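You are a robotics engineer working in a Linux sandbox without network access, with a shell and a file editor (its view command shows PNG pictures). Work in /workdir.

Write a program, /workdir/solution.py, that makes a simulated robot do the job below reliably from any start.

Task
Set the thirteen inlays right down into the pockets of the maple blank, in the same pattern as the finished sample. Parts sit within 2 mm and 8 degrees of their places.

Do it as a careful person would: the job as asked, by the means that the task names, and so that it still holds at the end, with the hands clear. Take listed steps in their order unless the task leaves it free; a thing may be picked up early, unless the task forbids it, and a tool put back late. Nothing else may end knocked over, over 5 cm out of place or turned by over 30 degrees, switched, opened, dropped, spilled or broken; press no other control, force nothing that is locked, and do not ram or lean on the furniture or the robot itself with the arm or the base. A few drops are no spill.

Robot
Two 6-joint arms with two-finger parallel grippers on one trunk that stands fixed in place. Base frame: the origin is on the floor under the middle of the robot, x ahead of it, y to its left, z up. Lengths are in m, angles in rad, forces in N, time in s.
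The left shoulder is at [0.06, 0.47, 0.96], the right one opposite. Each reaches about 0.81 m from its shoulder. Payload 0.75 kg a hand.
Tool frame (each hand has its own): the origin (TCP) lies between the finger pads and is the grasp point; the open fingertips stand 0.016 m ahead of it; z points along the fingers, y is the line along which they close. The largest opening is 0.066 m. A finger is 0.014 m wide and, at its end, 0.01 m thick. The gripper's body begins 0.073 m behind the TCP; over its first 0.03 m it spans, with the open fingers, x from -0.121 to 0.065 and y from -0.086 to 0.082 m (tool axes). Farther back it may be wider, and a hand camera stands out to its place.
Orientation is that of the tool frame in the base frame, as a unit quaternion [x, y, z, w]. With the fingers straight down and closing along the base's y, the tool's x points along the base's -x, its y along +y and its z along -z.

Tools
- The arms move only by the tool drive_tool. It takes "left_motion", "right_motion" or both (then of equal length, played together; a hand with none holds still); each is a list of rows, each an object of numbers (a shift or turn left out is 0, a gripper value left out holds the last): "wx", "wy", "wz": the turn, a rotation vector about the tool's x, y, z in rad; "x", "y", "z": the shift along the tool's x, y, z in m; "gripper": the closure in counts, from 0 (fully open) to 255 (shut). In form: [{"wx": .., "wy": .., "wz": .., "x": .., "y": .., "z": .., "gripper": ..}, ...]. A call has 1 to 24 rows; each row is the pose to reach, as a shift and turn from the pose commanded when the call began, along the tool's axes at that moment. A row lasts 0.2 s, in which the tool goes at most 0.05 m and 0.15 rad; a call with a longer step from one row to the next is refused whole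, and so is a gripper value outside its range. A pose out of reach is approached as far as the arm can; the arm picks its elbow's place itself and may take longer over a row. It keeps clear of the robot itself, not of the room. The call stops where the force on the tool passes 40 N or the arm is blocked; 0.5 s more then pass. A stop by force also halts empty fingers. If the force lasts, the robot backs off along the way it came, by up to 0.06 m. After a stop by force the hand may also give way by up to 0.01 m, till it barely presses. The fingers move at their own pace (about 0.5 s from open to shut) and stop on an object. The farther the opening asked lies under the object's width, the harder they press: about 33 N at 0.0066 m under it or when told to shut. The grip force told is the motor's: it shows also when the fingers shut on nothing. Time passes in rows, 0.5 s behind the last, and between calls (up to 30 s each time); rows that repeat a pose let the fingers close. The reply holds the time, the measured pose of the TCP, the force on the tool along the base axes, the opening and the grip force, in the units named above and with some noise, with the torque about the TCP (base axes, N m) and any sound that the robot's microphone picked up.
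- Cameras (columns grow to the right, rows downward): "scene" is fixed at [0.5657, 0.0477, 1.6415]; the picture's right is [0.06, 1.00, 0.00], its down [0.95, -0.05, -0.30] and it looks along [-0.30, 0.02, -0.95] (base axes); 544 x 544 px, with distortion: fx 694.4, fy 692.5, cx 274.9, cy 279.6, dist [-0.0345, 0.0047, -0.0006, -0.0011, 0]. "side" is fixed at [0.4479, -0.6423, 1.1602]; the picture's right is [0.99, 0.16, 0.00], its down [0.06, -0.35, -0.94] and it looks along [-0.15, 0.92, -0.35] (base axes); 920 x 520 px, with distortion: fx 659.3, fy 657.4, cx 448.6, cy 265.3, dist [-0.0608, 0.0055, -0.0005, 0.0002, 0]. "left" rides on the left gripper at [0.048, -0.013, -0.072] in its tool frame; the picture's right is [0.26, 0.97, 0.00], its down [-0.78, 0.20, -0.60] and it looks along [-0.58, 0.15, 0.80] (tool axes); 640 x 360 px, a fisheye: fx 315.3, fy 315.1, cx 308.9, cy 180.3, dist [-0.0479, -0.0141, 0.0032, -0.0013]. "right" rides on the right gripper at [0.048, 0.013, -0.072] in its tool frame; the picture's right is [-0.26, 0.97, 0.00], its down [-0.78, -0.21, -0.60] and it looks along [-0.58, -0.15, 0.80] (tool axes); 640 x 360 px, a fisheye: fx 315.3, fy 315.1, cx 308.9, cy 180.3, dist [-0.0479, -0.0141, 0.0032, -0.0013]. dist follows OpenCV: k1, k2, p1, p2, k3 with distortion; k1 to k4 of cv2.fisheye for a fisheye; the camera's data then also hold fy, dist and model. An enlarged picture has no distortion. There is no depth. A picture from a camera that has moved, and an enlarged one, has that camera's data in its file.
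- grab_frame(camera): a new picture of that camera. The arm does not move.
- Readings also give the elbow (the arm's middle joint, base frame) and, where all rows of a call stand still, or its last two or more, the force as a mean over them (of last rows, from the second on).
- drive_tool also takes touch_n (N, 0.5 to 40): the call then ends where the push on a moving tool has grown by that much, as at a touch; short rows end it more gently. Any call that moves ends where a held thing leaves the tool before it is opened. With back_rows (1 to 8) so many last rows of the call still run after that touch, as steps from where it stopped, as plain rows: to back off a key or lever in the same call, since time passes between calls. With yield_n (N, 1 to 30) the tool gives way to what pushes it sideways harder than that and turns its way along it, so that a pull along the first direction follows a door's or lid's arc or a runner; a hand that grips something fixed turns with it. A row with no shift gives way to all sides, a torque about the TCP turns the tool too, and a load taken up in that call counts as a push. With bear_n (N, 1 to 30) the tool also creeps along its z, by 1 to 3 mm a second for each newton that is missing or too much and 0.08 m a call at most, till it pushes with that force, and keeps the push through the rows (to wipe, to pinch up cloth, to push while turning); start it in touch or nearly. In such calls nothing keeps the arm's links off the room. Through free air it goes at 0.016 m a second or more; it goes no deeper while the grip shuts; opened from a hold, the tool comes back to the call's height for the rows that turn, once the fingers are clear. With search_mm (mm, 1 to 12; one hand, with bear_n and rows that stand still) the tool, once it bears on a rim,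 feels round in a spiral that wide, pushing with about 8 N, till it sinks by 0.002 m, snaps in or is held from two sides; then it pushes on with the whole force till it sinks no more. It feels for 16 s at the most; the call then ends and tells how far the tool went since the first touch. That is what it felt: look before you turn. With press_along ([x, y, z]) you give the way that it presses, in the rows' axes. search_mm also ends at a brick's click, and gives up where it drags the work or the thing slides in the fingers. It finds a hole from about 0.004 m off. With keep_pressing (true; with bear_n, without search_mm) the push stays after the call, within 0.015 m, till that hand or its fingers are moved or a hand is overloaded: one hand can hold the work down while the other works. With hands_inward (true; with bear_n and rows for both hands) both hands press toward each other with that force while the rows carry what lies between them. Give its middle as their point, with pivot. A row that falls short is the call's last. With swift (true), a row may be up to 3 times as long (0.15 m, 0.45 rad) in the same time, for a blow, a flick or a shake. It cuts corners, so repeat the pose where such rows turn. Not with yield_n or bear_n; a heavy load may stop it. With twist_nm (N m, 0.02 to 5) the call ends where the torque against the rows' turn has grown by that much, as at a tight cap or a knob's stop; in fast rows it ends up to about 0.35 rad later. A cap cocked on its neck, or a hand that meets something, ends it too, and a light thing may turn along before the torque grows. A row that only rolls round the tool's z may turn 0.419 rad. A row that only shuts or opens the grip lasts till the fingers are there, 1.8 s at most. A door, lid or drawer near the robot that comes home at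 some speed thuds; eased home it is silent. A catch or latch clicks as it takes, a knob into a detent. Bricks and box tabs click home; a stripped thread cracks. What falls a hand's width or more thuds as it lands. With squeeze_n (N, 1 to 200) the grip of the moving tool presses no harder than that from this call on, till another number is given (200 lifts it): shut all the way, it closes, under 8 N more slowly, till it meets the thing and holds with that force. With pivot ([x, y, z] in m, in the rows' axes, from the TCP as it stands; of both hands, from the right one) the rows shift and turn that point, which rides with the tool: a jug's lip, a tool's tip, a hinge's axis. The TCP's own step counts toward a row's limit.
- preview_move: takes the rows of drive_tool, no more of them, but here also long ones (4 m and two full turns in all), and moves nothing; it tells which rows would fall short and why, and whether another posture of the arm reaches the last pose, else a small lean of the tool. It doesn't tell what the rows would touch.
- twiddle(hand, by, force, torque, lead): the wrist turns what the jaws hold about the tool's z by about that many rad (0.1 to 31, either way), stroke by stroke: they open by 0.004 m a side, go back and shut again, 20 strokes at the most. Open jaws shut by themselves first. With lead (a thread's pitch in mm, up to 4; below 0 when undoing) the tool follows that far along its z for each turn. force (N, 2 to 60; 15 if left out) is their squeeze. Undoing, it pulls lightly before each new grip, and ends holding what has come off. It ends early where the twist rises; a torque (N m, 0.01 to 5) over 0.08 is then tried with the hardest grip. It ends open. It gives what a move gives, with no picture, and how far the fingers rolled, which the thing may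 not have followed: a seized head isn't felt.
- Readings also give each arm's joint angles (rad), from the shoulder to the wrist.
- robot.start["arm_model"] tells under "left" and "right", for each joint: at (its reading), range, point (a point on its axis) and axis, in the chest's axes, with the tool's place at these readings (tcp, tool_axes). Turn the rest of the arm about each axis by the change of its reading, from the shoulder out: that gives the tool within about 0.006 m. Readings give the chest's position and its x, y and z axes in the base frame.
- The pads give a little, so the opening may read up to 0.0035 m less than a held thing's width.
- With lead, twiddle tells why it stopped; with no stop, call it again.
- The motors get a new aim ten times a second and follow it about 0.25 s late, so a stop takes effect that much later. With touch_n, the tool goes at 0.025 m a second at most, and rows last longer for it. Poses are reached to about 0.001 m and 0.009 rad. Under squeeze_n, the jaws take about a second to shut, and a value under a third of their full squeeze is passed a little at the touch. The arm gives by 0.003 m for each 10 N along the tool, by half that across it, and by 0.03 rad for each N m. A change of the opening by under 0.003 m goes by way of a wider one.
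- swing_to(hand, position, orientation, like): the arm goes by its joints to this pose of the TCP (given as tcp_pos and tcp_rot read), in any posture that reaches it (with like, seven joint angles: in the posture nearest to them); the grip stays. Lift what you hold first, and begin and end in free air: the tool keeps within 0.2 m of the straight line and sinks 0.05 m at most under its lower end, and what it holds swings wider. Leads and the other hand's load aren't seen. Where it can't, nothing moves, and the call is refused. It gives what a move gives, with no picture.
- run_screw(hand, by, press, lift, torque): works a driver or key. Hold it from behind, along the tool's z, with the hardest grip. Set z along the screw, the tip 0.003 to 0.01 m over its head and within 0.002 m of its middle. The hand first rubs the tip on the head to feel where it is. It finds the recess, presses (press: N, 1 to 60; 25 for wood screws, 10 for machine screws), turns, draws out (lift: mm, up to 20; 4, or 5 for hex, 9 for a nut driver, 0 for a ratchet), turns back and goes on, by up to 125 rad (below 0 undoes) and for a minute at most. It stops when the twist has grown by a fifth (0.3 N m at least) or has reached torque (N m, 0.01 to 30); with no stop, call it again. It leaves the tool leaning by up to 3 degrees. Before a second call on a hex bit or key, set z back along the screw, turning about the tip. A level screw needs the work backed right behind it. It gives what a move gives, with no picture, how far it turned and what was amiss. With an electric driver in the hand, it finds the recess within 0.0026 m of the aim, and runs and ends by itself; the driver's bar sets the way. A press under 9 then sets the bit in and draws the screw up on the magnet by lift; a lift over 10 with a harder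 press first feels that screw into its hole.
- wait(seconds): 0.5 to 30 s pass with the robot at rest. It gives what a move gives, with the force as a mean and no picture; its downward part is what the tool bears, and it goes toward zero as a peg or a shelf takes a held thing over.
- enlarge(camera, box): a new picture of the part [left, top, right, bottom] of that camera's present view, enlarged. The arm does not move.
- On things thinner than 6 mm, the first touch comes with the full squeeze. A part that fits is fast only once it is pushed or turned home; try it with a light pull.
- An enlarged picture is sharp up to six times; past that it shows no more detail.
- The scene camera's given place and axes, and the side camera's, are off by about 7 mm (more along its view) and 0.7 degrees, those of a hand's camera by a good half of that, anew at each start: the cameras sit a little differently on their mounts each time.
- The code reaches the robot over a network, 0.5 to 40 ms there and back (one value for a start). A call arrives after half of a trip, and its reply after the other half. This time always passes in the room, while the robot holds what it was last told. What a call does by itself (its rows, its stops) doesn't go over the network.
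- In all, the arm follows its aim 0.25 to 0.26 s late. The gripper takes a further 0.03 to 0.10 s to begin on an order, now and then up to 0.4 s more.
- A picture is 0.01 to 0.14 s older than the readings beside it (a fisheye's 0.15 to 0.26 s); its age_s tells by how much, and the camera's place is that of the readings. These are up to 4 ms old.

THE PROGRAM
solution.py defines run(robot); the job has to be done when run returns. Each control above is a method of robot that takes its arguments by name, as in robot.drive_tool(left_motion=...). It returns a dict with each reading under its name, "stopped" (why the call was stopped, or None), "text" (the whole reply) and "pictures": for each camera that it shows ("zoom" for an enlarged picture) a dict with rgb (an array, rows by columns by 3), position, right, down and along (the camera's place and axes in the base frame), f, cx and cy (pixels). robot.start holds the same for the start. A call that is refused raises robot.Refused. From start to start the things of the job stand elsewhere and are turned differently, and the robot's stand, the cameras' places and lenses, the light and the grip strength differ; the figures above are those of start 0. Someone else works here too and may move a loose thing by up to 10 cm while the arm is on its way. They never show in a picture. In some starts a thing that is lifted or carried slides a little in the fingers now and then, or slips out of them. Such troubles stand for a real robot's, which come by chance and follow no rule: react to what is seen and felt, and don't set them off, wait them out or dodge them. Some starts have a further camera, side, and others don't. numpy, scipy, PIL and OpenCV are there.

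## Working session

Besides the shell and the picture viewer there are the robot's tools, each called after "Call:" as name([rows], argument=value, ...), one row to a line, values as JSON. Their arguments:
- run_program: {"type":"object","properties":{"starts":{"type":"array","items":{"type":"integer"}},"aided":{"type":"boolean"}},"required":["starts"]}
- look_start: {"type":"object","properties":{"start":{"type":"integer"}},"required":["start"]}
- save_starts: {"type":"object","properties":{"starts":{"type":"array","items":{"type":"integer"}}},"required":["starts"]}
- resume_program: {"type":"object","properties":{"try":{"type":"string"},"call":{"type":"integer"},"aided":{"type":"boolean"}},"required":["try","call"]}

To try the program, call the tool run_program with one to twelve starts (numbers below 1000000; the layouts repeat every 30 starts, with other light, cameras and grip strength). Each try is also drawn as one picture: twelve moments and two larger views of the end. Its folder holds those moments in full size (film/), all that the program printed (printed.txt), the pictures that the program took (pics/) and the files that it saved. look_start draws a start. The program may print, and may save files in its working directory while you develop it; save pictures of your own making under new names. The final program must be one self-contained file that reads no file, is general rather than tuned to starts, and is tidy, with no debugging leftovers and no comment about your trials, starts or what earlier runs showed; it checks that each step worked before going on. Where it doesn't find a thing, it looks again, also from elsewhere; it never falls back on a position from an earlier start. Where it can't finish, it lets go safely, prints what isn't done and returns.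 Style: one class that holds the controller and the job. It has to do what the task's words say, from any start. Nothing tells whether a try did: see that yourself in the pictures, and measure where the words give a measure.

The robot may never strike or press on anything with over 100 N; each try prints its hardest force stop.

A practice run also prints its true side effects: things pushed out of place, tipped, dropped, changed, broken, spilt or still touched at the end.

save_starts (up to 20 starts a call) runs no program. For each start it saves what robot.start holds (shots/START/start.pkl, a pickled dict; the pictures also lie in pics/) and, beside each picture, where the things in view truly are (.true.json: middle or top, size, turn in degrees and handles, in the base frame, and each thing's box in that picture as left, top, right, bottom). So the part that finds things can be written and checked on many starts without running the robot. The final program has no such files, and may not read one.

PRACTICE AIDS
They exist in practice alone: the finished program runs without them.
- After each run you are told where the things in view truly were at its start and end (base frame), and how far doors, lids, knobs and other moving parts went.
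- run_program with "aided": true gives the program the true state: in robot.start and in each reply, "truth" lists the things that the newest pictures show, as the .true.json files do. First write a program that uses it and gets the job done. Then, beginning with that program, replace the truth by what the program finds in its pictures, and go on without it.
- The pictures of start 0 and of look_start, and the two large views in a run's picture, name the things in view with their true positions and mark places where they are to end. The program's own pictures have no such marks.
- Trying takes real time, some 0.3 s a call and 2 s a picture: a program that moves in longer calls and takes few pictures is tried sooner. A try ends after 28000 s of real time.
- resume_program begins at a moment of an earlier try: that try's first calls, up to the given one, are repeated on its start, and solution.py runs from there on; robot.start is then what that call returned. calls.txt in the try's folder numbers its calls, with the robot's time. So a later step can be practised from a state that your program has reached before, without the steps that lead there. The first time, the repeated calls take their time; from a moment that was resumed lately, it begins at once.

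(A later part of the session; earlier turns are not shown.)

```bash
cd /workdir && cat src/e_plan.py && sed -n 1,330p src/m_job.py
```

```text
# ---------------------------------------------------------------- room for the hand

MAP_CORNER, MAP_SIZE, MAP_MARGINS = np.array([0.0, -0.7]), (1000, 1400), (1, 3, 6)
BODY_BOXES = [((-34, 34), (-88, 88), (-135, -87)), ((-127, -30), (-28, 28), (-175, -100)),
              ((30, 63), (-28, 28), (-125, -80)), ((-42, 42), (-42, 42), (-260, -135))]
BODY_CORNERS = np.array([corner for box in BODY_BOXES for corner in itertools.product(*box)]) * MM
BODY_POINTS = np.array([(x, y, z) for xs, ys, zs in BODY_BOXES for z in zs
                        for x in np.linspace(*xs, 6) for y in np.linspace(*ys, 2 + (ys[1] - ys[0]) // 14)]) * MM


def finger_points(opening):
    """Points on both fingers, the tips taken a little longer than they are."""
    return np.array([(across * min(5 + 0.34 * back, 28), sign * (opening / MM / 2 + out), 1 - back)
                     for back in (0, 2, 4, 6, 9, 12, 16, 20, 26, 33, 42, 54, 70, 87)
                     for out in (0.085 * back, min(1.4 + 0.45 * back, 30))
                     for across in (-1, -0.5, 0, 0.5, 1) for sign in (-1, 1)]) * MM


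def height_maps(things):
    """Maps of how high things, each given by its corners, stand on the table: one for each margin round them."""
    maps = np.full((len(MAP_MARGINS), *MAP_SIZE), TABLE, np.float32)
    for corners in sorted(things, key=lambda corners: corners[:, 2].max()):
        hull = cv2.convexHull(np.round((corners[:, :2] - MAP_CORNER) / MM)[:, ::-1].astype(np.int32))
        for heights, margin in zip(maps, MAP_MARGINS):
            cv2.fillConvexPoly(heights, hull, corners[:, 2].max())
            cv2.polylines(heights, [hull], True, corners[:, 2].max(), 2 * margin - 1)
    return maps


def intrusion(maps, hands, points):
    """How deep, at most, the points of a hand lie in each map, for each of the hand's poses."""
    places = points @ np.swapaxes(hands[:, :3, :3], 1, 2) + hands[:, None, :3, 3]
    cells = np.clip(np.round((places[..., :2] - MAP_CORNER) / MM).astype(int), 0, np.array(MAP_SIZE) - 1)
    return (maps[:, cells[..., 0], cells[..., 1]] - places[..., 2]).max(-1)


def crowding(maps, hands, width, opening):
    """A cost for how closely the hand, open or shut on that width, comes to things; infinite if it strikes them."""
    points = np.vstack([BODY_POINTS, finger_points(opening), finger_points(width)[:120]])
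    tight, near, wide = np.maximum(intrusion(maps, hands, points), 0) / MM
    return np.where(tight < 2.5, 1.5 * tight + 0.3 * np.minimum(near, 4) + 0.1 * np.minimum(wide, 4), np.inf)


def box(outline, at, top):
    return np.c_[carry(at, np.c_[outline, np.zeros(len(outline))])[:, :2], np.full(len(outline), top)]


# ---------------------------------------------------------------- grasps

# The ways to pinch each shape from the side: the hand's heading in degrees, and a cost for pinching corners.
PINCHES = {'dot': [(0, 0)],
           'bar': [(0, 0), (90, 0.3), (66, 3), (-66, 3)],
           'diamond': [(57.3, 0), (-57.3, 0), (0, 4), (90, 3)],
           'lozenge': [(90, 0), (39.3, 0.2), (-39.3, 0.2), (0, 4)],
           'arrow': [(90, 0), (-90, 0), (0, 1.2), (180, 1.2)]}
SPINS = {shape: np.array([about('z', 2 * np.pi * k / count) for k in range(count)])
         for shape, count in (('dot', 24), ('bar', 2), ('diamond', 2), ('lozenge', 2), ('arrow', 1))}
SYMMETRIES = {shape: np.concatenate([spins, spins @ about('y', np.pi)]) for shape, spins in SPINS.items()}
TOPPLING = {shape: np.arctan2((outline * side_normals(outline)).sum(1).min(), THICKNESS / 2)
            for shape, outline in OUTLINES.items()}


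def grasps_for(shape):
    """Poses of the hand in the inlay's frame; the first kind leaves the part free that goes into the pocket."""
    rows, middle = [], shift(0, -3 * MM * (shape == 'arrow'), 0)
    for heading, cost in PINCHES[shape]:
        frame = (middle if abs(heading) == 90 else pose()) @ about('z', heading * DEG)
        width = np.ptp(OUTLINES[shape] @ frame[:2, 1]).round(4)
        for lean in np.arange(-90, 91, 6) * DEG:
            if abs(lean) < 62 * DEG:
                tip = np.array([5 * np.sin(lean), 0, 5 * abs(np.sin(lean)) - 0.5]) * MM
                rows.append((frame @ leaning(tip, 0, lean), width, cost))
            rows += [(frame @ leaning([0, 0, 0], 0, lean) @ shift(0, 0, ahead), width, cost + extra)
                     for ahead, extra in ((1 * MM, 0.1), (-1.5 * MM, 0.5)) if abs(lean) > 28 * DEG]
    rows += [(middle @ about('z', way) @ about('x', np.pi / 2), THICKNESS, 0.5)
             for way in np.arange(1 if shape == 'dot' else 24) * 15 * DEG]
    return Record(**dict(zip(('hands', 'widths', 'costs'), map(np.array, zip(*rows)))))


GRASPS = {shape: grasps_for(shape) for shape in OUTLINES}


def lowest(shape, poses):
    """The height of an inlay's lowest point."""
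    solid = SOLIDS[shape]
    return (poses[..., 2, :3] @ solid.corners.T).min(-1) + poses[..., 2, 3] - solid.radius


def laid(shape, at, floor):
    """An inlay's pose, raised or lowered so that it touches a floor of this height."""
    return shift(0, 0, floor - lowest(shape, at)) @ at


def slant(hands):
    """The angle between the fingers and straight down."""
    return np.arccos(np.clip(-hands[..., 2, 2], -1, 1))


def tipped(shape, poses, axes, angle):
    """An inlay's poses, each turned about its axis, with the lowest point kept at its height."""
    out = poses.copy()
    out[..., :3, :3] = Rotation.from_rotvec(axes * angle).as_matrix() @ poses[..., :3, :3]
    out[..., 2, 3] += lowest(shape, poses) - lowest(shape, out)
    return out


def backed_off(hand, distance):
    """A hand pose moved back along the way by which the fingers come over a thing: upward, along their pads."""
    return shift(distance * unit(UP - hand[:3, 1] * hand[2, 1])) @ hand


def unlike(shape, a, b):
    """The angle between two attitudes of an inlay, its symmetries aside."""
    traces = np.trace((inverse(a) @ b @ SYMMETRIES[shape])[:, :3, :3], axis1=1, axis2=2)
    return np.arccos(np.clip((traces.max() - 1) / 2, -1, 1))


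def apart(one, other):
    return np.linalg.norm(one.pose[:3, 3] - other.pose[:3, 3])
# ---------------------------------------------------------------- the job

ZERO_SD = np.array([1.0, 0.3, 0.5, 2.2, 2.2, 2.0]) * DEG    # how far the joints' readings may be off
FLEX_SD = np.r_[np.full(3, 0.7 * MM), np.full(3, 0.4 * DEG)]  # what else is off, and changes with the posture
SQUEEZE, PAD_GIVE = 25, 1.1 * MM
MOST_FAILURES = 4
ORDER = ('bar', 'diamond', 'dot', 'lozenge', 'arrow')


class Mishap(Exception):
    """A step did not work out."""


class InlaySetter:
    """Controls both arms and sets the inlays.

    A Kalman filter holds the errors of both arms (joint zeros and flex) and the place of the blank; each picture
    of the blank from a hand's camera improves them.
    """

    def __init__(self, robot):
        self.robot = robot
        self.arms = {side: Record(side=side, zeros=slice(12 * k, 12 * k + 6), flex=slice(12 * k + 6, 12 * k + 12),
                                  joints=None, command=None, direction=np.zeros(6), doubt=5.0, parked=False, held=None,
                                  mount=CAMERA_MOUNTS[side], lens=robot.start['pictures'][side])
                     for k, side in enumerate(SIDES)}
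        self.state = np.zeros(27)
        self.variance = np.diag(np.r_[ZERO_SD, FLEX_SD, ZERO_SD, FLEX_SD, 0, 0, 0] ** 2)
        self.bench, self.board, self.sample, self.scene_fix = shift(0.55, 0, BLANK_HEIGHT), None, None, None
        self.colours = [None] * len(POCKETS)
        self.loose, self.duds, self.done = [], [], set()
        self.failures = np.zeros(len(POCKETS))
        self.take_readings(robot.start)

    # ------------------------------------------------------------ where things are

    def take_readings(self, reply):
        for side, arm in self.arms.items():
            joints = np.array(reply[side + '_joint angles'])[[0, 1, 3, 4, 5, 6]] * JOINT_SIGNS[side]
            if arm.joints is not None:
                kept = np.exp(-np.abs(joints - arm.joints).max() / 0.3)
                self.state[arm.flex] *= kept
                self.variance[arm.flex] *= kept
                self.variance[:, arm.flex] *= kept
                self.variance[arm.flex, arm.flex] += np.diag(FLEX_SD ** 2) * (1 - kept ** 2)
            arm.joints, arm.opening = joints, reply[side + '_opening']

    def hand(self, arm):
        """Where the hand truly is, as far as that is known."""
        return moved(hand_at(arm.side, arm.joints + self.state[arm.zeros]), self.state[arm.flex])

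    def posture(self, arm, hand):
        """The joint readings at which the hand truly has this pose."""
        return joints_for(arm.side, moved(hand, -self.state[arm.flex])) - self.state[arm.zeros]

    def effort(self, arm, hands):
        return strain(joints_for(arm.side, hands) - self.state[arm.zeros])

    @property
    def blank(self):
        return shift(self.state[24:26], BLANK_HEIGHT) @ about('z', self.state[26])

    def doubt_blank(self, place_sd, turn_sd):
        self.variance[24:, 24:] += np.diag([place_sd, place_sd, turn_sd]) ** 2

    def assume_blank(self, at):
        self.state[24:] = twist(at)[[0, 1, 5]]
        self.doubt_blank(15 * MM, 1.5 * DEG)

    def room(self, without=None):
        """Height maps of all that the hand has to keep clear of."""
        things = [box(rectangle(0.1, 0.7), shift(0.1, 0, 0), 0.845),
                  box(rectangle(0.2, 0.15), self.bench @ shift(0, 0.41, 0), 0.8),
                  box(rectangle(0.1, 0.3), self.bench @ shift(0.29, 0.3, 0), 0.95),
                  box(rectangle(27 * MM, 186 * MM), self.blank, TABLE + 10 * MM),
                  box(rectangle(19 * MM, 186 * MM), self.blank, BLANK_HEIGHT)]
        if self.sample is not None:
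            things.append(box(rectangle(24 * MM, 170 * MM), self.sample, SAMPLE_HEIGHT))
        if self.board is not None:
            things.append(box(BOARD_OUTLINE, self.board, BOARD_HEIGHT - 1 * MM))
        things += [carry(self.blank @ SEATS[k], SOLIDS[POCKETS[k][0]].corners) for k in self.done]
        things += [carry(inlay.pose, SOLIDS[inlay.shape].corners) for inlay in self.loose if inlay is not without]
        return height_maps(things)

    def floor_at(self, place):
        """The height of what a loose inlay at this place lies on."""
        if (np.abs(carry(inverse(self.blank), place)[:2]) < [20 * MM, 186 * MM]).all():
            return BLANK_HEIGHT
        if self.board is not None and (np.abs(carry(inverse(self.board), place)[:2]) < BOARD_OUTLINE.max(0)).all():
            return BOARD_HEIGHT
        return TABLE

    # ------------------------------------------------------------ moving

    def send(self, arm, commands, opening=None, **options):
        """Drives the arm through joint commands, in as many rows and calls as that needs."""
        rows = [arm.command]
        for command in commands:
            step = gap(hand_at(arm.side, rows[-1]) @ TCP, hand_at(arm.side, command) @ TCP)
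            count = 1 + int(max(np.linalg.norm(step[:3]) / 0.04, np.linalg.norm(step[3:]) / 0.125))
            rows += list(np.linspace(rows[-1], command, count + 1)[1:])
        grip = {} if opening is None else {'gripper': float(np.clip(255 * (1 - opening / WIDEST), 0, 255))}
        for first in range(1, len(rows), 24):
            batch, origin = rows[first:first + 24], inverse(hand_at(arm.side, arm.command) @ TCP)
            motion = [dict(zip(('x', 'y', 'z', 'wx', 'wy', 'wz'),
                               twist(origin @ hand_at(arm.side, row) @ TCP).tolist()), **grip) for row in batch]
            reply = self.robot.drive_tool(**{arm.side + '_motion': motion}, **options)
            self.take_readings(reply)
            arm.command = batch[-1]
            if reply['stopped']:
                arm.command, arm.doubt = arm.joints, 5.0
                raise Mishap(f"the {arm.side} arm stopped: {reply['stopped']}")

    def follow(self, arm, path, free=True, **options):
        """Leads the joints along a path, commanding them ahead by their sag and friction.

        Rows are relative, so what the joints miss in free air is put down to the command that the next rows start from.
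        """
        commands, last = [], arm.joints
        arm.doubt += 0.1 + 8 * np.abs(path[-1] - last).max()
        for joints in path:
            arm.direction = np.where(np.abs(joints - last) > 0.0007, np.sign(joints - last), arm.direction)
            commands.append(joints - SAG + arm.direction * STICTION)
            last = joints
        self.send(arm, commands, **options)
        if free:
            arm.doubt /= 1 + arm.doubt
            arm.command = arm.command + arm.doubt * (arm.joints - last)

    def line(self, arm, end, step=8 * MM):
        start = self.hand(arm)
        span = gap(start, end)
        count = 1 + int(max(np.linalg.norm(span[:3]) / step, np.linalg.norm(span[3:]) / (6 * step)))
        return [self.posture(arm, between(start, end, (k + 1) / count)) for k in range(count)]

    def run_up(self, arm, hand):
        """Postures that bring each joint to this pose from the same side every time, as on the way down."""
        joints, above = self.posture(arm, hand), self.posture(arm, backed_off(hand, 3 * MM))
        behind = above - 0.003 * np.sign(joints - above + 0.0003)
        return [behind, behind, behind, joints, joints]

    def settle(self, arm, hand, across, height=np.inf):
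        """Brings the hand to a pose nearby, several times if need be, till it is within these bounds of it."""
        for _ in range(5):
            miss = gap(hand, self.hand(arm))
            if np.linalg.norm(miss[:2]) < across and abs(miss[2]) < min(height, 2 * across) and np.abs(miss[3:]).max() < 1.2 * DEG:
                break
            self.follow(arm, self.line(arm, backed_off(hand, 3 * MM))[:-1] + self.run_up(arm, hand))

    def withdraw(self, arm, distance, **options):
        self.follow(arm, self.line(arm, backed_off(self.hand(arm), distance), 4 * MM), **options)

    def travel(self, arm, hand, **options):
        """Takes the hand to a pose, in a bow over whatever lies between; the other arm makes way first."""
        for other in self.arms.values():
            if other is not arm:
                self.park(other)
        arm.parked = False
        start, end = arm.joints, self.posture(arm, hand)
        a, b = hand_at(arm.side, start)[:3, 3], hand_at(arm.side, end)[:3, 3]
        count = 1 + int(max(np.linalg.norm(b - a) / 0.035, np.abs(end - start)[3:].sum() / 0.16))
        top, maps = max(a[2], b[2], 0.83 * (count > 3)), self.room()
        points = np.vstack([BODY_POINTS, finger_points(max(arm.opening, options.get('opening') or 0))])
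        if arm.held:
            points = np.vstack([points, carry(arm.held.at, SOLIDS[arm.held.shape].corners)])
        for _ in range(3):
            path = [joints_to(arm.side, start + (end - start) * share, np.r_[(a + (b - a) * share)[:2], top])
                    for share in np.arange(count + 1) / count]
            hands = np.array([hand_at(arm.side, joints + self.state[arm.zeros]) for joints in path])
            lack = intrusion(maps, hands, points).max() + (28 * MM if count > 3 else 8 * MM)
            if lack < 1 * MM:
                break
            top += lack
        self.follow(arm, path[:1] + path + self.run_up(arm, hand), **options)

    def park(self, arm):
        """Takes the arm up and back, out of the other arm's way and out of the scene camera's view."""
        if arm.parked:
            return
        hand = self.hand(arm)
        if hand[2, 3] < 0.9:
            self.follow(arm, [joints_to(arm.side, arm.joints, np.r_[hand[:2, 3], 0.93])] * 2)
        joints = joints_for(arm.side, leaning([0.25, 0.85 * SHOULDERS[arm.side][1], 1.0], 0, 0))
        tool = hand_at(arm.side, joints) @ TCP
        self.take_readings(self.robot.swing_to(
            hand=arm.side, position=tool[:3, 3].tolist(),
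            orientation=Rotation.from_matrix(tool[:3, :3]).as_quat().tolist(),
            like=np.insert(joints * JOINT_SIGNS[arm.side], 2, 0).tolist()))
        arm.command, arm.direction, arm.doubt, arm.parked = joints, np.zeros(6), 5.0, True

    def set_fingers(self, arm, opening, **options):
        self.send(arm, [arm.command], opening=opening, **options)

    def widest_opening(self, maps, hand, width, choices):
        """The widest of these openings beyond the width that brings the fingers no nearer to anything."""
        depths = [max(intrusion(maps, hand[None], finger_points(width + extra))[1, 0], 0) for extra in choices]
        return width + max(extra for extra, depth in zip(choices, depths) if depth < depths[0] + 0.5 * MM)

    # ------------------------------------------------------------ looking

    def look(self, arm, target, width):
        """An enlarged picture, by the hand's camera, of about this width round a point."""
        hand, lens = self.hand(arm), arm.lens
        seen = carry(inverse(hand @ arm.mount), target)
        angle = np.arctan2(np.hypot(*seen[:2]), seen[2])
        middle = [lens['cx'], lens['cy']] + lens['f'] * angle * (1 + lens['dist'][0] * angle ** 2) * unit(seen[:2])
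        size = np.array(lens['rgb'].shape[1::-1])
        half = int(np.clip(lens['f'] * np.arctan2(width / 2, np.linalg.norm(seen)), 54, size.min() / 2))
        middle = np.clip(middle, half, size - half).astype(int)
        reply = self.robot.enlarge(camera=arm.side, box=np.r_[middle - half, middle + half].tolist())
        picture = as_picture(reply['pictures']['zoom'])
        picture.at = hand @ arm.mount
        block(picture, fingers(hand, arm.held.width + 0.2 * MM if arm.held else arm.opening))
        return picture

    def view(self, target, distance, width, arms=None, heading=None, lean=10 * DEG):
        """Takes a hand's camera to where it sees a point past the fingers, and returns the arm and the picture."""
        maps, options = self.room(), []
        headings, leans = (grid.ravel() for grid in np.meshgrid(np.arange(-8, 9) * 15 * DEG, np.arange(-2, 8) * 7 * DEG))
        for arm in arms or self.arms.values():
            ahead = shift(-arm.mount[:3, 3] - distance * unit([-0.3, -arm.mount[1, 3] / 0.1, 1]))
            hands = np.array([leaning(target, *angles) @ ahead for angles in zip(headings, leans)])
            costs = self.effort(arm, hands) + 2 * (leans - lean) ** 2 + 0.2 * arm.parked
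            costs += 0.05 * headings ** 2 if heading is None else 0.5 * (1 - np.cos(headings - heading))
            depths = intrusion(maps, hands, np.vstack([BODY_POINTS, finger_points(40 * MM)]))[-1]
            costs += np.where(depths < -10 * MM, 0, np.inf)
            options.append((costs.min(), arm, hands[costs.argmin()]))
        cost, arm, hand = min(options, key=lambda option: option[0])
        if np.isinf(cost):
            if distance > 0.3:
                raise Mishap('no hand can look there')
            return self.view(target, distance + 0.025, width, arms, heading, lean)
        self.travel(arm, hand, opening=None if arm.held else 40 * MM)
        return arm, self.look(arm, target, width)

    def overview(self):
        """A picture of the bench by the scene camera, put together from enlargements."""
        for arm in self.arms.values():
            self.park(arm)
        whole, side, shots = as_picture(self.robot.start['pictures']['scene']), 190, []
        region = pixels(whole, box(rectangle(0.21, 0.28), self.bench @ shift(-0.01, 0, 0), TABLE)).astype(np.float32)
        size = np.array(whole.rgb.shape[1::-1])
        low, high = np.clip(region.min(0), 0, size - side), np.clip(region.max(0), side, size) - side
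        counts = 1 + np.ceil(np.maximum(high - low, 0) / (side - 6)).astype(int)
        for corner in itertools.product(*(np.linspace(*ends).astype(int) for ends in zip(low, high, counts))):
            tile = (rectangle(side / 2, side / 2) + corner + side / 2).astype(np.float32)
            if cv2.intersectConvexConvex(region, tile)[0] > 0:
                reply = self.robot.enlarge(camera='scene', box=np.r_[corner, np.add(corner, side)].tolist())
                shots.append(reply['pictures']['zoom'])
        picture = stitched(shots)
        if self.scene_fix is None:
            score, at = match_row(picture, contrast(picture, 25), self.blank, (0.03, 0.03), np.arange(-8, 9) * 0.3 * DEG)
            self.scene_fix = self.blank @ inverse(at) if score > 0.4 else None
        if self.scene_fix is not None:
            picture.at = self.scene_fix @ picture.at
        return picture

    def sweep(self, targets):
        """Pictures of the bench: first by the scene camera, then by the hands, from over each of these points."""
        yield self.overview()
        for target in targets():
            yield self.view(target, 0.22, 0.3)[1]

    def find_own_fingertips(self, arm):
        """Measures where the hand's camera sits, from the outline of the open fingers."""
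        given, edges = inverse(CAMERA_MOUNTS[arm.side]), finger_edges(arm.opening)
        picture = self.look(arm, carry(self.hand(arm), [0, 0, -0.01]), 0.12)
        guess = slide(picture, [shift(0, 0, z * MM) @ given for z in (0, -4, 4, -8, 8)], lambda _: edges, 14 * MM,
                      0.6 * MM)
        fit = fit_pose(picture, guess, lambda _: edges, spread(8 * MM, 0.1 * DEG), [2 * MM, 1 * MM, 0.5 * MM], given)
        if fit.support > 0.6:
            arm.mount = inverse(fit.at)
        return fit.support > 0.6

    def fit_blank(self, arm, picture, pocket, reach=4 * MM, guess=None):
        """Fits the blank round a pocket and learns from that; returns whether it was found."""
        near = shift(POCKETS[pocket][1][:3, 3])
        expected = inverse(picture.at) @ self.blank @ near
        start = expected if guess is None else inverse(picture.at) @ guess @ near
        eye, parts = carry(near, inverse(start)[:3, 3]), [BLANK_EDGES]
        for k, (shape, _) in enumerate(POCKETS):
            edges = placed(visible_edges(SOLIDS[shape], carry(inverse(SEATS[k]), eye)), SEATS[k])
            edges.blur += 0.15 * MM
            parts.append(some(edges, edges.points[:, 2] > 0.5 * MM) if k in self.done else POCKET_EDGES[k])
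        model = joined(parts)
        model = some(model, ~hidden(model.points, eye, [(SOLIDS[POCKETS[k][0]], SEATS[k]) for k in self.done], -0.4 * MM))
        model = placed(model, inverse(near))
        bodies = [(solid, inverse(picture.at) @ at) for solid, at in picture.bodies]

        def edges_for(at):
            return some(model, ~hidden(carry(at, model.points), np.zeros(3), bodies, 0.7 * MM))

        tries = [shift(unit(start[:3, 3]) * reach * share) @ start for share in (0, -0.5, 0.5, -1, 1)]
        fit = fit_pose(picture, slide(picture, tries, edges_for, reach, 0.6 * MM), edges_for, spread(reach, 6 * reach),
                       [0.6 * reach, 2 * MM, 1 * MM, 0.5 * MM], start)
        if fit.support < 0.5 or fit.count < 30:
            return False
        self.learn(arm, self.blank @ near, twist(inverse(expected) @ fit.at), fit.information)
        picture.at = self.hand(arm) @ arm.mount
        picture.bodies = [(solid, picture.at @ at) for solid, at in bodies]
        return True

    def learn(self, arm, spot, surprise, information):
        """Updates the filter: a spot of the blank was seen off its expected pose by surprise, in its own axes."""
        hand, joint_rates = chain(arm.side, arm.joints + self.state[arm.zeros])
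        lever, rates = np.eye(6), np.zeros((6, 27))
        lever[:3, 3:] = np.cross(np.eye(3), spot[:3, 3] - hand[:3, 3]).T
        rates[:, arm.zeros], rates[:, arm.flex] = -lever @ joint_rates, -lever
        rates[:, 24:] = np.c_[np.eye(6)[:, :2], np.r_[np.cross(UP, spot[:3, 3] - self.blank[:3, 3]), UP]]
        rates = np.kron(np.eye(2), spot[:3, :3].T) @ rates
        noise = np.linalg.inv(information + spread(0.05, 0.5)) + np.linalg.inv(spread(0.25 * MM, 0.2 * DEG))
        if surprise @ np.linalg.solve(rates @ self.variance @ rates.T + noise, surprise) > 25:
            self.doubt_blank(np.linalg.norm(surprise[:2]), abs(surprise[5]))
        gain = self.variance @ rates.T @ np.linalg.inv(rates @ self.variance @ rates.T + noise)
        self.state += gain @ surprise
        self.variance -= gain @ rates @ self.variance

    def sight_blank(self, arm, pocket, search, turn_range):
        """Looks for the blank from well above a pocket, and learns from it; returns whether it was found."""
        _, picture = self.view(carry(self.blank, POCKETS[pocket][1][:3, 3]), 0.2, 0.3, [arm], heading=0)
        score, at = match_row(picture, contrast(picture, 25), self.blank, (search, search),
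                              np.arange(-turn_range, turn_range, 0.7 * DEG))
        return score > 0.2 and self.fit_blank(arm, picture, pocket, 8 * MM, at)

    def find_blank(self):
        """Finds the blank anywhere on the bench, by the fixed cameras or else by the hands."""
        for arm in self.arms.values():
            self.park(arm)
        middle, turns = shift(0.55, 0, BLANK_HEIGHT), np.arange(-30, 31) * DEG
        for camera in ('scene', 'side', 'left', 'right'):
```

```bash
cd /workdir && sed -n 330,830p src/m_job.py
```

```text
        for camera in ('scene', 'side', 'left', 'right'):
            if camera in SIDES:
                picture = self.view(carry(middle, [0, 0.2 * SHOULDERS[camera][1], 0]), 0.3, 0.6, [self.arms[camera]])[1]
            elif camera in self.robot.start['pictures']:
                picture = as_picture(self.robot.grab_frame(camera=camera)['pictures'][camera])
            else:
                continue
            size = 11 * MM * picture.f / np.linalg.norm(picture.at[:3, 3] - middle[:3, 3])
            score, at = match_row(picture, contrast(picture, size), middle, (0.2, 0.25), turns)
            if score > 0.45:
                return self.assume_blank(at)
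        raise Mishap('the blank is not in sight')

    def calibrate(self, arm):
        """Measures the arm's errors on the blank, from afar and then closely in several postures."""
        outer = len(POCKETS) - 2 if arm.side == 'left' else 1
        inner, inward = (outer + 6) // 2, -np.sign(SHOULDERS[arm.side][1])
        for place in ([0.4, -0.14 * inward, 0.93], [0.45, -0.1 * inward, 0.9], [0.36, -0.2 * inward, 0.96]):
            self.travel(arm, leaning(place, 0, 0.3), opening=WIDEST)
            if self.find_own_fingertips(arm):
                break
        if not any(self.sight_blank(arm, pocket, 0.05, 8 * DEG) for pocket in (inner, outer, 6)):
            raise Mishap(f'the {arm.side} hand does not see the blank')
        for pocket, heading, lean in ((inner, 0.7, 0.2), (outer, 1.7, 0), (outer, -0.6, 0.1), (inner, 0.4, 0.7)):
            _, picture = self.view(carry(self.blank, POCKETS[pocket][1][:3, 3]), 0.135, 0.13, [arm], heading * inward, lean)
            self.fit_blank(arm, picture, pocket, 12 * MM)

    def read_sample(self, picture):
        """Reads the colours of those inlays of the sample that the picture shows."""
        tints = np.array([paint(picture, colour, 0.8) for colour in COLOURS])
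        frame, search, turns = shift(0.11, 0, SAMPLE_HEIGHT - BLANK_HEIGHT) @ self.blank, (0.06, 0.12), np.arange(-25, 26)
        if self.sample is not None:
            frame, search, turns = self.sample, (0.015, 0.015), np.arange(-3, 4)
        score, at = match_row(picture, (1 - 2 * tints.max(0)) * picture.free, frame, search, turns * DEG)
        if score < 0.25:
            return
        self.sample = at
        for k, (_, pocket) in enumerate(POCKETS):
            spots = pixels(picture, carry(at @ pocket, np.c_[ring(1.5 * MM, 8), np.zeros(8)]))
            if inside(picture, spots).all() and sample(picture.free.astype(np.float32), spots).min() > 0.9:
                shares = np.array([sample(tint, spots).mean() for tint in tints])
                if shares.max() > 0.7 and shares.sum() - shares.max() < 0.3:
                    self.colours[k] = COLOURS[shares.argmax()]

    def learn_pattern(self):
        def targets():
            for k in (3, 9, 1, 11, 6, 0, 12, 4, 8):
                if None in self.colours[max(k - 2, 0):k + 3]:
                    guess = shift(0.11, 0, 0.02) @ self.blank if self.sample is None else self.sample
                    yield carry(guess, POCKETS[k][1][:3, 3])

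        pictures = []
        for picture in self.sweep(targets):
            self.read_sample(picture)
            pictures.append(picture)
            if None not in self.colours:
                return pictures[0]
        raise Mishap('the pattern of the sample cannot be read')

    def kind(self, pocket):
        return self.colours[pocket], POCKETS[pocket][0]

    def find_board(self, picture):
        """Finds the felt board as the place where its outline holds the most white."""
        lab, frame = picture.lab, shift(-0.1, 0, BOARD_HEIGHT - BLANK_HEIGHT) @ self.bench
        white = ((np.hypot(lab[..., 1], lab[..., 2]) < 14) & (lab[..., 0] > 0.75 * np.percentile(lab[..., 0], 97)))
        template = np.pad(np.ones((38, 177), np.float32), 4, constant_values=-2)
        score, at = match_row(picture, white.astype(np.float32), frame, (0.12, 0.12), np.arange(-30, 31) * DEG,
                              template=template)
        if score > 0.4:
            self.board = at

    def ground(self, picture, pixel):
        """Where the middle of a loose inlay seen at this pixel would be (None if none can be there), and whether
        it is even there."""
        def over(frame, height, half):
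            return (np.abs(carry(inverse(frame), on_plane(picture, pixel, height))[:2]) < half).all()

        if self.sample is not None and any(over(self.sample, SAMPLE_HEIGHT - k * 10 * MM, (0.022, 0.17)) for k in range(4)):
            return None, False
        if over(self.blank, BLANK_HEIGHT + THICKNESS / 2, (21 * MM, 160 * MM)):
            place = on_plane(picture, pixel, BLANK_HEIGHT + THICKNESS / 2)
            taken = any(np.linalg.norm(place - carry(self.blank, SEATS[k][:3, 3])) < 12 * MM for k in self.done)
            return None if taken else place, False
        if any(over(self.blank, height, (half * MM, 187 * MM)) for height, half in ((0.788, 19), (0.77, 19), (0.748, 27))):
            return None, False
        place = on_plane(picture, pixel, BOARD_HEIGHT + THICKNESS / 2)
        if self.floor_at(place) != BOARD_HEIGHT:
            place = on_plane(picture, pixel, TABLE + THICKNESS / 2)
        even = all(self.floor_at(place + np.r_[step, 0]) == self.floor_at(place) for step in ring(19 * MM, 12))
        x, y, _ = carry(inverse(self.bench), place)
        return place if -0.215 < x < 0.2 and -0.27 < y < 0.26 else None, even and self.board is not None

    def rest_on_floor(self, inlay, eye):
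        """Slides a found inlay along the line of sight till it touches what it lies on."""
        solid, ray = SOLIDS[inlay.shape], inlay.pose[:3, 3] - eye
        corners = carry(inlay.pose, solid.corners)
        floor = self.floor_at(inlay.pose[:3, 3] if inlay.resting else corners[corners[:, 2].argmin()])
        if not inlay.resting:
            floor = TABLE if floor == BOARD_HEIGHT else floor - 2 * MM * (floor == BLANK_HEIGHT)
        inlay.pose = shift(ray * (floor - lowest(inlay.shape, inlay.pose)) / ray[2]) @ inlay.pose
        height_sd, tilt_sd = (0.7 * MM, 0.5 * DEG) if inlay.resting else (2 * MM, 5 * DEG)
        inlay.variance = in_frame(scatter([3 * MM, 3 * MM, height_sd], [tilt_sd, tilt_sd, 4 * DEG]), inlay.pose[:3, :3])

    def note_inlays(self, picture, near=None, radius=np.inf):
        """Finds the loose inlays in a picture, or those near a point, and brings the list of them up to date."""
        def ground(pixel):
            place, even = self.ground(picture, pixel)
            far = place is not None and near is not None and np.linalg.norm((place - near)[:2]) > radius
            return None if far else place, even

        found = find_inlays(picture, sorted({self.kind(k) for k in range(len(POCKETS))}), ground)
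        for inlay in found:
            self.rest_on_floor(inlay, picture.at[:3, 3])
        self.loose = found + [old for old in self.loose if all(apart(old, new) > 12 * MM for new in found)]
        return found

    def forget(self, inlay):
        self.loose = [other for other in self.loose if other is not inlay]

    def candidates(self, pocket):
        """The loose inlays for this pocket and for the others of its kind, and those pockets, from right to left."""
        pockets = [k for k in range(len(POCKETS)) if k not in self.done and self.kind(k) == self.kind(pocket)]
        inlays = sorted((inlay for inlay in self.loose if (inlay.colour, inlay.shape) == self.kind(pocket)),
                        key=lambda inlay: 0.2 * sum(apart(inlay, dud) < 10 * MM for dud in self.duds) - inlay.support)
        return sorted(inlays[:len(pockets)], key=lambda inlay: inlay.pose[1, 3]), pockets

    def survey(self, first=None, thorough=False):
        """Lists the loose inlays anew; if thorough, it goes on with the hands till there is one for each pocket."""
        def targets():
            for y, xs in ((0.15, (-0.15, -0.06, 0.04)), (0, (0.04, -0.06, -0.15)), (-0.15, (-0.15, -0.06, 0.04))):
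                yield from (carry(self.bench, [x, y, TABLE - BLANK_HEIGHT]) for x in xs)

        self.loose = []
        for count, picture in enumerate([first] if first else self.sweep(targets)):
            if count == 0:
                self.find_board(picture)
            self.note_inlays(picture)
            lists = [self.candidates(k) for k in range(len(POCKETS)) if k not in self.done]
            if not thorough or all(len(inlays) == len(pockets) for inlays, pockets in lists):
                break

    # ------------------------------------------------------------ planning

    def rate(self, maps, arm, hands, widths, extra, ceilings=np.inf):
        """A cost for each hand pose, with the fingers opening by extra from a width; infinite from its ceiling on."""
        tilts, eye = slant(hands), hands[:, 2, :3] @ unit(arm.mount[:3, 3])
        costs = 0.7 * tilts ** 2 + 3 * hands[:, 2, 1] ** 2 + 2 * np.maximum(0.6 - eye, 0) ** 2
        costs[(tilts > 64 * DEG) | (costs >= ceilings)] = np.inf
        if np.isfinite(costs).any():
            costs[np.isfinite(costs)] += self.effort(arm, hands[np.isfinite(costs)])
        costs[costs >= ceilings] = np.inf
        for width in np.unique(widths[np.isfinite(costs)]):
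            chosen = np.flatnonzero(np.isfinite(costs) & (widths == width))
            for part in np.array_split(chosen, 1 + len(chosen) // 200):
                costs[part] += crowding(maps, hands[part], width, width + extra)
        return costs

    def deliveries(self, maps, arm, shape, grasps, goals, known=None):
        """For each grasp, the cheapest way to one of the goals, or the known one: its cost and the inlay's pose."""
        count = len(grasps.hands)
        best = known or Record(costs=np.full(count, np.inf), poses=np.zeros((count, 4, 4)), goals=np.full(count, None))
        spins, ks = (grid.ravel() for grid in np.meshgrid(range(len(SYMMETRIES[shape])), range(count), indexing='ij'))
        for goal in sorted((goal for goal in goals if np.isfinite(goal.cost)), key=lambda goal: goal.cost):
            upright = goal.at @ SYMMETRIES[shape][spins]
            for tip in goal.tips:
                poses = tipped(shape, upright, (upright @ grasps.hands[ks])[:, :3, 1], tip) if tip else upright
                toll = goal.cost + 4 * tip ** 2
                costs = toll + self.rate(maps, arm, shift(0, 0, 1 * MM) @ poses @ grasps.hands[ks], grasps.widths[ks],
                                         2.5 * MM, best.costs[ks] - toll)
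                rows = costs.reshape(-1, count).argmin(0) * count + np.arange(count)
                better = costs[rows] < best.costs
                best.costs[better], best.poses[better], best.goals[better] = costs[rows][better], poses[rows][better], goal
        return best

    def best_pick(self, maps, shape, at, onward):
        """The cheapest way to take up an inlay that lies so, given each arm's deliveries."""
        grasps, best = GRASPS[shape], Record(cost=np.inf)
        for side, ways in onward.items():
            arm, tolls = self.arms[side], ways.costs + grasps.costs + 0.1 * self.arms[side].parked
            spins, ks = (grid.ravel() for grid in np.meshgrid(range(len(SYMMETRIES[shape])), np.flatnonzero(tolls < best.cost)))
            for roll in np.array([0, 12, -12, 22, -22]) * DEG if len(ks) else ():
                hands, extra = at @ SYMMETRIES[shape][spins] @ grasps.hands[ks] @ about('x', roll), 18 * roll ** 2
                costs = tolls[ks] + extra + self.rate(maps, arm, hands, grasps.widths[ks], 8 * MM, best.cost - tolls[ks] - extra)
                row = costs.argmin()
                if costs[row] < best.cost:
                    k = ks[row]
                    best = Record(cost=costs[row], arm=arm, hand=hands[row], spin=SYMMETRIES[shape][spins[row]],
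                                  grasp=grasps.hands[k], width=grasps.widths[k], goal=ways.goals[k], end=ways.poses[k].copy())
        return best

    def resting_places(self, maps, shape, lying=None):
        """Goals where an inlay can be set down with room round it: flat, or lying as in that pose."""
        x, y = np.meshgrid(np.arange(-0.17, -0.05, 0.005), np.arange(-0.2, 0.2, 0.005))
        places = carry(self.bench, np.c_[x.ravel(), y.ravel(), np.zeros(x.size)])
        cells = tuple(np.round((places[:, :2] - MAP_CORNER) / MM).astype(int).T)
        board, table = (ndimage.distance_transform_edt(np.abs(maps[0] - level) < 0.1 * MM)[cells] * MM
                        for level in (BOARD_HEIGHT - 1 * MM, TABLE))
        merits = np.minimum(np.maximum(board, table), 30 * MM) - 6 * MM * (table > 0) - 0.06 * np.abs(places[:, 1])
        spots = []
        for k in np.argsort(-merits)[:400]:
            if len(spots) < 3 and all(np.linalg.norm((places[k] - spot)[:2]) > 0.05 for spot in spots):
                spots.append(places[k])
        if lying is None:
            most = min(TOPPLING[shape] - 14 * DEG, 28 * DEG)
            attitude, yaws, tips = pose(), np.arange(0, 360 / len(SPINS[shape]), 20), most * np.array([0, 0.5, -0.5, 1, -1])
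        else:
            attitude, yaws, tips = pose(lying[:3, :3]), np.arange(0, 360, 30), [0]
        return [Record(at=laid(shape, shift(spot) @ about('z', yaw * DEG) @ attitude, self.floor_at(spot)), tips=tips,
                       cost=0.0, pocket=None) for spot in spots for yaw in yaws]

    def seat_goal(self, pocket):
        return Record(at=self.blank @ SEATS[pocket], tips=[0], cost=0.0, pocket=pocket)

    def plan(self, inlay, pocket):
        """How to take an inlay up, and where to: to its pocket, or first to a place where it can be taken anew."""
        shape, maps, goals, onward = inlay.shape, self.room(inlay), [self.seat_goal(pocket)], {}
        on_side = inlay.resting and abs(inlay.pose[2, 2]) < 0.5
        for enough, lying in ((2.5, None), (7 if on_side else np.inf, inlay.pose), (np.inf, None)):
            onward = {side: self.deliveries(maps, arm, shape, GRASPS[shape], goals, onward.get(side))
                      for side, arm in self.arms.items()}
            best = self.best_pick(maps, shape, inlay.pose, onward)
            if best.cost <= enough:
                return best
            goals = self.resting_places(maps, shape, lying)
            for goal in goals:
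                goal.cost = 1.2 + self.best_pick(maps, shape, goal.at, onward).cost

    def next_task(self):
        """A pocket, an inlay for it and a plan: narrow shapes first, but awkward inlays only when there is more room."""
        tasks = []
        for pocket in sorted(self.open_pockets(), key=lambda k: (self.failures[k], ORDER.index(POCKETS[k][0]))):
            inlays, pockets = self.candidates(pocket)
            if len(inlays) == len(pockets):
                inlays = [inlays[pockets.index(pocket)]]
            if inlays:
                inlay = min(inlays, key=lambda inlay: abs(inlay.pose[1, 3] - self.seat_goal(pocket).at[1, 3]))
                plan = self.plan(inlay, pocket)
                tasks.append((plan.cost + self.failures[pocket], pocket, inlay, plan))
                if plan.cost < 5:
                    break
        tasks = [task for task in tasks if np.isfinite(task[0])]
        return min(tasks, key=lambda task: task[0])[1:] if tasks else None

    def open_pockets(self):
        return [k for k in range(len(POCKETS)) if k not in self.done and self.failures[k] < MOST_FAILURES]

    # ------------------------------------------------------------ handling an inlay

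    def inspect(self, inlay, plan, attempt):
        """Looks closely at a loose inlay, from several sides till two sightings agree, and returns it as found anew."""
        heading, sightings = np.arctan2(-plan.hand[1, 0], -plan.hand[0, 0]), [inlay]
        for count, swing in enumerate(np.roll([0, 0.8, -0.8, 1.5, -1.5], -int(attempt))[:4]):
            place = sightings[-1].pose[:3, 3]
            _, picture = self.view(place, 0.135, 0.1, [plan.arm], heading + swing)
            found = [other for other in self.note_inlays(picture, place, 0.035)
                     if (other.colour, other.shape) == (inlay.colour, inlay.shape)]
            if found:
                sightings.append(min(found, key=lambda other: apart(other, inlay) - 0.05 * other.support))
                if any(unlike(inlay.shape, old.pose, sightings[-1].pose) < 12 * DEG for old in sightings[:-1]):
                    sightings[1:] = sightings[-1:]
                    break
            elif count and len(sightings) == 1:
                self.duds.append(inlay)
                raise Mishap(f'the {inlay.colour} {inlay.shape} is not where it was seen')
        best = max(sightings[1:], key=lambda other: other.merit / other.count)
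        self.loose = [best] + [other for other in self.loose if other is not inlay and apart(other, best) > 12 * MM]
        return best

    def track(self, arm, inlay, reach):
        """Looks at the inlay that the hand is about to take, and corrects its pose."""
        picture = self.look(arm, inlay.pose[:3, 3], 0.06)
        slack = in_frame(scatter([0.4 * reach, 0.4 * reach, 0], [0, 0, 1.5 * DEG]), inlay.pose[:3, :3])
        fit = refit_inlay(picture, inlay, inlay.pose, inlay.variance + slack, reach)
        if fit.support < 0.5:
            raise Mishap(f'the {inlay.colour} {inlay.shape} is not under the hand')
        inlay.pose, inlay.variance = fit.pose, fit.variance

    def pick(self, inlay, plan):
        """Comes down over an inlay by sight, grips it and lifts it."""
        arm, relative = plan.arm, inverse(inlay.pose) @ plan.hand
        opening = self.widest_opening(self.room(inlay), plan.hand, plan.width, np.array([8, 11, 14]) * MM)
        self.travel(arm, backed_off(plan.hand, 16 * MM), opening=opening)
        self.track(arm, inlay, 6 * MM)
        self.settle(arm, backed_off(inlay.pose @ relative, 9 * MM), 2 * MM)
        for _ in range(3):
            self.settle(arm, inlay.pose @ relative, 1.6 * MM, 0.8 * MM)
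            self.track(arm, inlay, 3 * MM)
            miss = gap(inlay.pose @ relative, self.hand(arm))
            if np.linalg.norm(miss[:2]) < 2.2 * MM and abs(miss[2]) < 1.2 * MM:
                break
        self.set_fingers(arm, 0, squeeze_n=SQUEEZE)
        if abs(arm.opening + PAD_GIVE - plan.width) > 2.2 * MM:
            self.duds.append(inlay)
            self.set_fingers(arm, max(opening, arm.opening + 6 * MM))
            raise Mishap(f'the fingers did not close on the {inlay.colour} {inlay.shape} as they should')
        in_pads = twist(inverse(self.hand(arm)) @ inlay.pose @ plan.spin @ plan.grasp) * [1, 0, 1, 0, 1, 0]
        at = untwist(in_pads) @ inverse(plan.grasp)
        arm.held = Record(colour=inlay.colour, shape=inlay.shape, width=plan.width, at=at, gripped=at)
        self.forget(inlay)
        self.withdraw(arm, 12 * MM)

    def refit_held(self, arm, picture):
        """Measures how the inlay sits in the fingers, where it may have slid or turned; returns whether it is seen."""
        held, hand = arm.held, self.hand(arm)
        variance = in_frame(scatter([1 * MM, 0.2 * MM, 1 * MM], [0.7 * DEG, 1.5 * DEG, 1.5 * DEG]), held.gripped[:3, :3])
        fit = refit_inlay(picture, held, hand @ held.gripped, variance, 0)
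        if fit.support < 0.7 or np.linalg.norm(gap(hand @ held.gripped, fit.pose)[:3]) > 1.2 * MM:
            sight = unit((held.at[:3, 3] - arm.mount[:3, 3]) * [1, 0, 1])
            guesses = [hand @ moved(held.gripped, np.r_[sight * ahead * MM, 0, angle * DEG, 0])
                       for ahead in (0, 4, -4) for angle in (0, 10, -10, 22, -22)]
            slid = max((refit_inlay(picture, held, guess, 9 * variance, 7 * MM) for guess in guesses),
                       key=lambda other: other.merit)
            if slid.merit > fit.merit + 0.12 * fit.count and slid.support > 0.6:
                fit, held.gripped = slid, inverse(hand) @ slid.pose
        if fit.support > 0.45:
            held.at = inverse(hand) @ fit.pose
        return fit.support > 0.45

    def best_delivery(self, arm, goals):
        """The cheapest way to bring the inlay, as it sits in the fingers now, to one of the goals."""
        held = arm.held
        grasp = Record(hands=inverse(held.at)[None], widths=np.array([held.width]))
        ways = self.deliveries(self.room(), arm, held.shape, grasp, goals)
        return Record(cost=ways.costs[0], end=ways.poses[0], goal=ways.goals[0])

    def let_go(self, arm):
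        """Opens the fingers as far as there is room, and lifts the hand off."""
        opening = self.widest_opening(self.room(), self.hand(arm), arm.held.width, np.array([2.5, 4, 6, 8]) * MM)
        arm.held = None
        self.set_fingers(arm, opening)
        self.withdraw(arm, 14 * MM)

    def set_down(self, arm, end=None):
        """Sets the held inlay down in that pose, or else wherever that is easy."""
        held = arm.held
        if end is None:
            way = self.best_delivery(arm, self.resting_places(self.room(), held.shape))
            end = way.end
            if np.isinf(way.cost):
                spot = self.resting_places(self.room(), held.shape)[0].at[:3, 3]
                end = leaning(spot, -np.arctan2(SHOULDERS[arm.side][1], spot[0]), 0.3) @ held.at
                end = laid(held.shape, end, self.floor_at(spot) + 3 * MM)
        floor, hand = lowest(held.shape, end), end @ inverse(held.at)
        self.travel(arm, shift(0, 0, 18 * MM) @ hand)
        self.refit_held(arm, self.look(arm, carry(self.hand(arm), held.at[:3, 3]), 0.06))
        hand = laid(held.shape, hand @ held.at, floor) @ inverse(held.at)
        self.settle(arm, shift(0, 0, 4 * MM) @ hand, 2 * MM)
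        self.follow(arm, self.line(arm, shift(0, 0, -1 * MM) @ hand, 2 * MM), free=False)
        self.let_go(arm)
        self.loose.append(Record(colour=held.colour, shape=held.shape, pose=end, support=1.0, resting=False))
        return self.loose[-1]

    def off_seat(self, arm, pocket):
        return carry(self.hand(arm), arm.held.at[:3, 3]) - carry(self.blank, SEATS[pocket][:3, 3])

    def sight_pocket(self, arm, pocket, reach, clear=True):
        """Measures the blank and, if it is clear of that, the held inlay; returns how far it is from its seat."""
        held = arm.held
        picture = self.look(arm, carry(self.hand(arm), held.at[:3, 3]) - self.off_seat(arm, pocket) / 2, 0.1)
        if clear and not self.refit_held(arm, picture):
            raise Mishap(f'the {held.colour} {held.shape} is not seen in the fingers')
        block(picture, [(SOLIDS[held.shape], self.hand(arm) @ held.at)])
        if not any(self.fit_blank(arm, picture, pocket, span) for span in (reach, 3 * reach)):
            raise Mishap('the blank is not where it was')
        return self.off_seat(arm, pocket)

    def feel_in(self, arm, width):
        """Lowers the held inlay and feels round for the pocket; then takes the strain off the arm."""
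        down = -hand_at(arm.side, arm.command)[2, :3]
        self.take_readings(self.robot.drive_tool(**{arm.side + '_motion': [{}] * 4}, bear_n=4, search_mm=width,
                                                 press_along=down.tolist()))
        arm.command, arm.doubt = arm.joints, 5.0
        self.doubt_blank(1.5 * MM, 0.5 * DEG)
        if arm.opening < arm.held.width - 4 * MM:
            raise Mishap(f'the {arm.held.colour} {arm.held.shape} left the fingers')

    def insert(self, arm, pocket, end):
        """Brings the held inlay into its pocket and lets it go there."""
        held = arm.held
        self.travel(arm, shift(0, 0, POCKET_DEPTH + 14 * MM) @ end @ inverse(held.at))
        for width in (4, 5, 6, 8):
            self.sight_pocket(arm, pocket, 5 * MM)
            way = self.best_delivery(arm, [self.seat_goal(pocket)])
            if way.cost > 9:
                raise Mishap(f'the {held.colour} {held.shape} sits badly in the fingers')
            spin = inverse(way.goal.at) @ way.end
            if np.linalg.norm(gap(self.hand(arm) @ held.at, way.end)[3:]) > 0.3:
                self.travel(arm, shift(0, 0, POCKET_DEPTH + 14 * MM) @ way.end @ inverse(held.at))
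            for _ in range(3):
                hover = shift(0, 0, POCKET_DEPTH + 3 * MM) @ self.blank @ SEATS[pocket] @ spin @ inverse(held.at)
                self.settle(arm, hover, 1.0 * MM, 1.5 * MM)
                if np.linalg.norm(self.sight_pocket(arm, pocket, 3 * MM)[:2]) < 1.5 * MM:
                    break
            self.follow(arm, self.line(arm, shift(0, 0, -POCKET_DEPTH - 5 * MM) @ hover, 2 * MM), free=False)
            if self.off_seat(arm, pocket)[2] > 2 * MM:
                self.feel_in(arm, width)
            self.send(arm, [self.posture(arm, shift(0, 0, -2 * MM) @ self.hand(arm)) - SAG] * 2)
            arm.direction = np.zeros(6)
            off = self.sight_pocket(arm, pocket, 4 * MM, clear=False)
            if off[2] < 2.6 * MM and np.linalg.norm(off[:2]) < 2.5 * MM:
                return self.let_go(arm)
            self.withdraw(arm, 14 * MM)
        raise Mishap(f'the {held.colour} {held.shape} does not go into its pocket')

    def sits(self, picture, pocket):
        """Whether a picture, in which the blank has been fitted, shows the right inlay right down in a pocket."""
        seat, (colour, shape), bodies = self.blank @ SEATS[pocket], self.kind(pocket), picture.bodies
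        picture.bodies = [(solid, at) for solid, at in bodies if np.linalg.norm(at[:3, 3] - seat[:3, 3]) > 5 * MM]
        picture.bodies += [(SOLIDS[POCKETS[k][0]], self.blank @ SEATS[k]) for k in self.done - {pocket}]
        fit = refit_inlay(picture, Record(colour=colour, shape=shape), seat,
                          scatter([0.3 * MM, 0.3 * MM, 3 * MM], [3 * DEG, 3 * DEG, 2 * DEG]), 3 * MM, BLANK_HEIGHT + 1 * MM)
        picture.bodies, off = bodies, gap(seat, fit.pose)
        return (fit.support > 0.5 and fit.coloured > 0.5 and np.linalg.norm(off[:2]) < 1 * MM and abs(off[2]) < 1.4 * MM
                and np.linalg.norm(off[3:]) < 6 * DEG)

    def check_pocket(self, arm, pocket, heading=None):
        """Looks at a pocket, from where the hand is or else from that heading; returns whether its inlay sits."""
        seat = self.blank @ SEATS[pocket]
        if heading is None:
            self.withdraw(arm, 12 * MM, opening=40 * MM)
            picture = self.look(arm, seat[:3, 3], 0.11)
        else:
            arm, picture = self.view(seat[:3, 3], 0.135, 0.11, heading=heading, lean=25 * DEG)
        block(picture, [(SOLIDS[POCKETS[pocket][0]], seat)])
        if not any(self.fit_blank(arm, picture, pocket, reach) for reach in (4 * MM, 12 * MM)):
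            raise Mishap('the blank is not where it was')
        return self.sits(picture, pocket)

    def fill(self, pocket, inlay, plan):
        """Takes an inlay to its pocket, by way of a resting place where it has to be gripped anew."""
        for _ in range(4):
            inlay = self.inspect(inlay, plan, self.failures[pocket])
            plan = self.plan(inlay, pocket)
            if np.isinf(plan.cost):
                raise Mishap(f'the {inlay.colour} {inlay.shape} cannot be reached')
            self.pick(inlay, plan)
            if plan.goal.pocket is None:
                inlay = self.set_down(plan.arm, plan.end)
                continue
            self.insert(plan.arm, pocket, plan.end)
            if self.check_pocket(plan.arm, pocket) or self.check_pocket(plan.arm, pocket, heading=0):
                return self.done.add(pocket)
            raise Mishap(f'the {inlay.colour} {inlay.shape} does not sit in its pocket')
        raise Mishap(f'the {inlay.colour} {inlay.shape} cannot be turned the right way')

    def recover(self):
        """Frees the hands, and looks anew at what lies where."""
        for arm in self.arms.values():
            if arm.held and arm.opening < arm.held.width - 4 * MM:
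                arm.held = None
            if not arm.parked:
                self.withdraw(arm, 20 * MM)
            if arm.held:
                self.set_down(arm)
        self.survey()

    # ------------------------------------------------------------ the whole job

    def prepare(self):
        self.find_blank()
        self.bench = self.blank
        for arm in self.arms.values():
            self.calibrate(arm)
        self.bench = self.blank
        self.survey(self.learn_pattern())

    def note(self, trouble):
        print(f'Trying again: {trouble}.')

    def work(self):
        while self.open_pockets():
            task = self.next_task()
            if task is None:
                self.survey(thorough=True)
                task = self.next_task()
            if task is None:
                self.failures[self.open_pockets()] += 3
                continue
            try:
                self.fill(*task)
            except Mishap as trouble:
                self.note(trouble)
                self.failures[task[0]] += 1
                for _ in range(3):
                    try:
                        self.recover()
                        break
                    except Mishap as trouble:
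                        self.note(trouble)

    def run(self):
        self.prepare()
        self.work()
        for arm in self.arms.values():
            self.park(arm)
        print(f'{len(self.done)} inlays are set.')


def run(robot):
    InlaySetter(robot).run()
```

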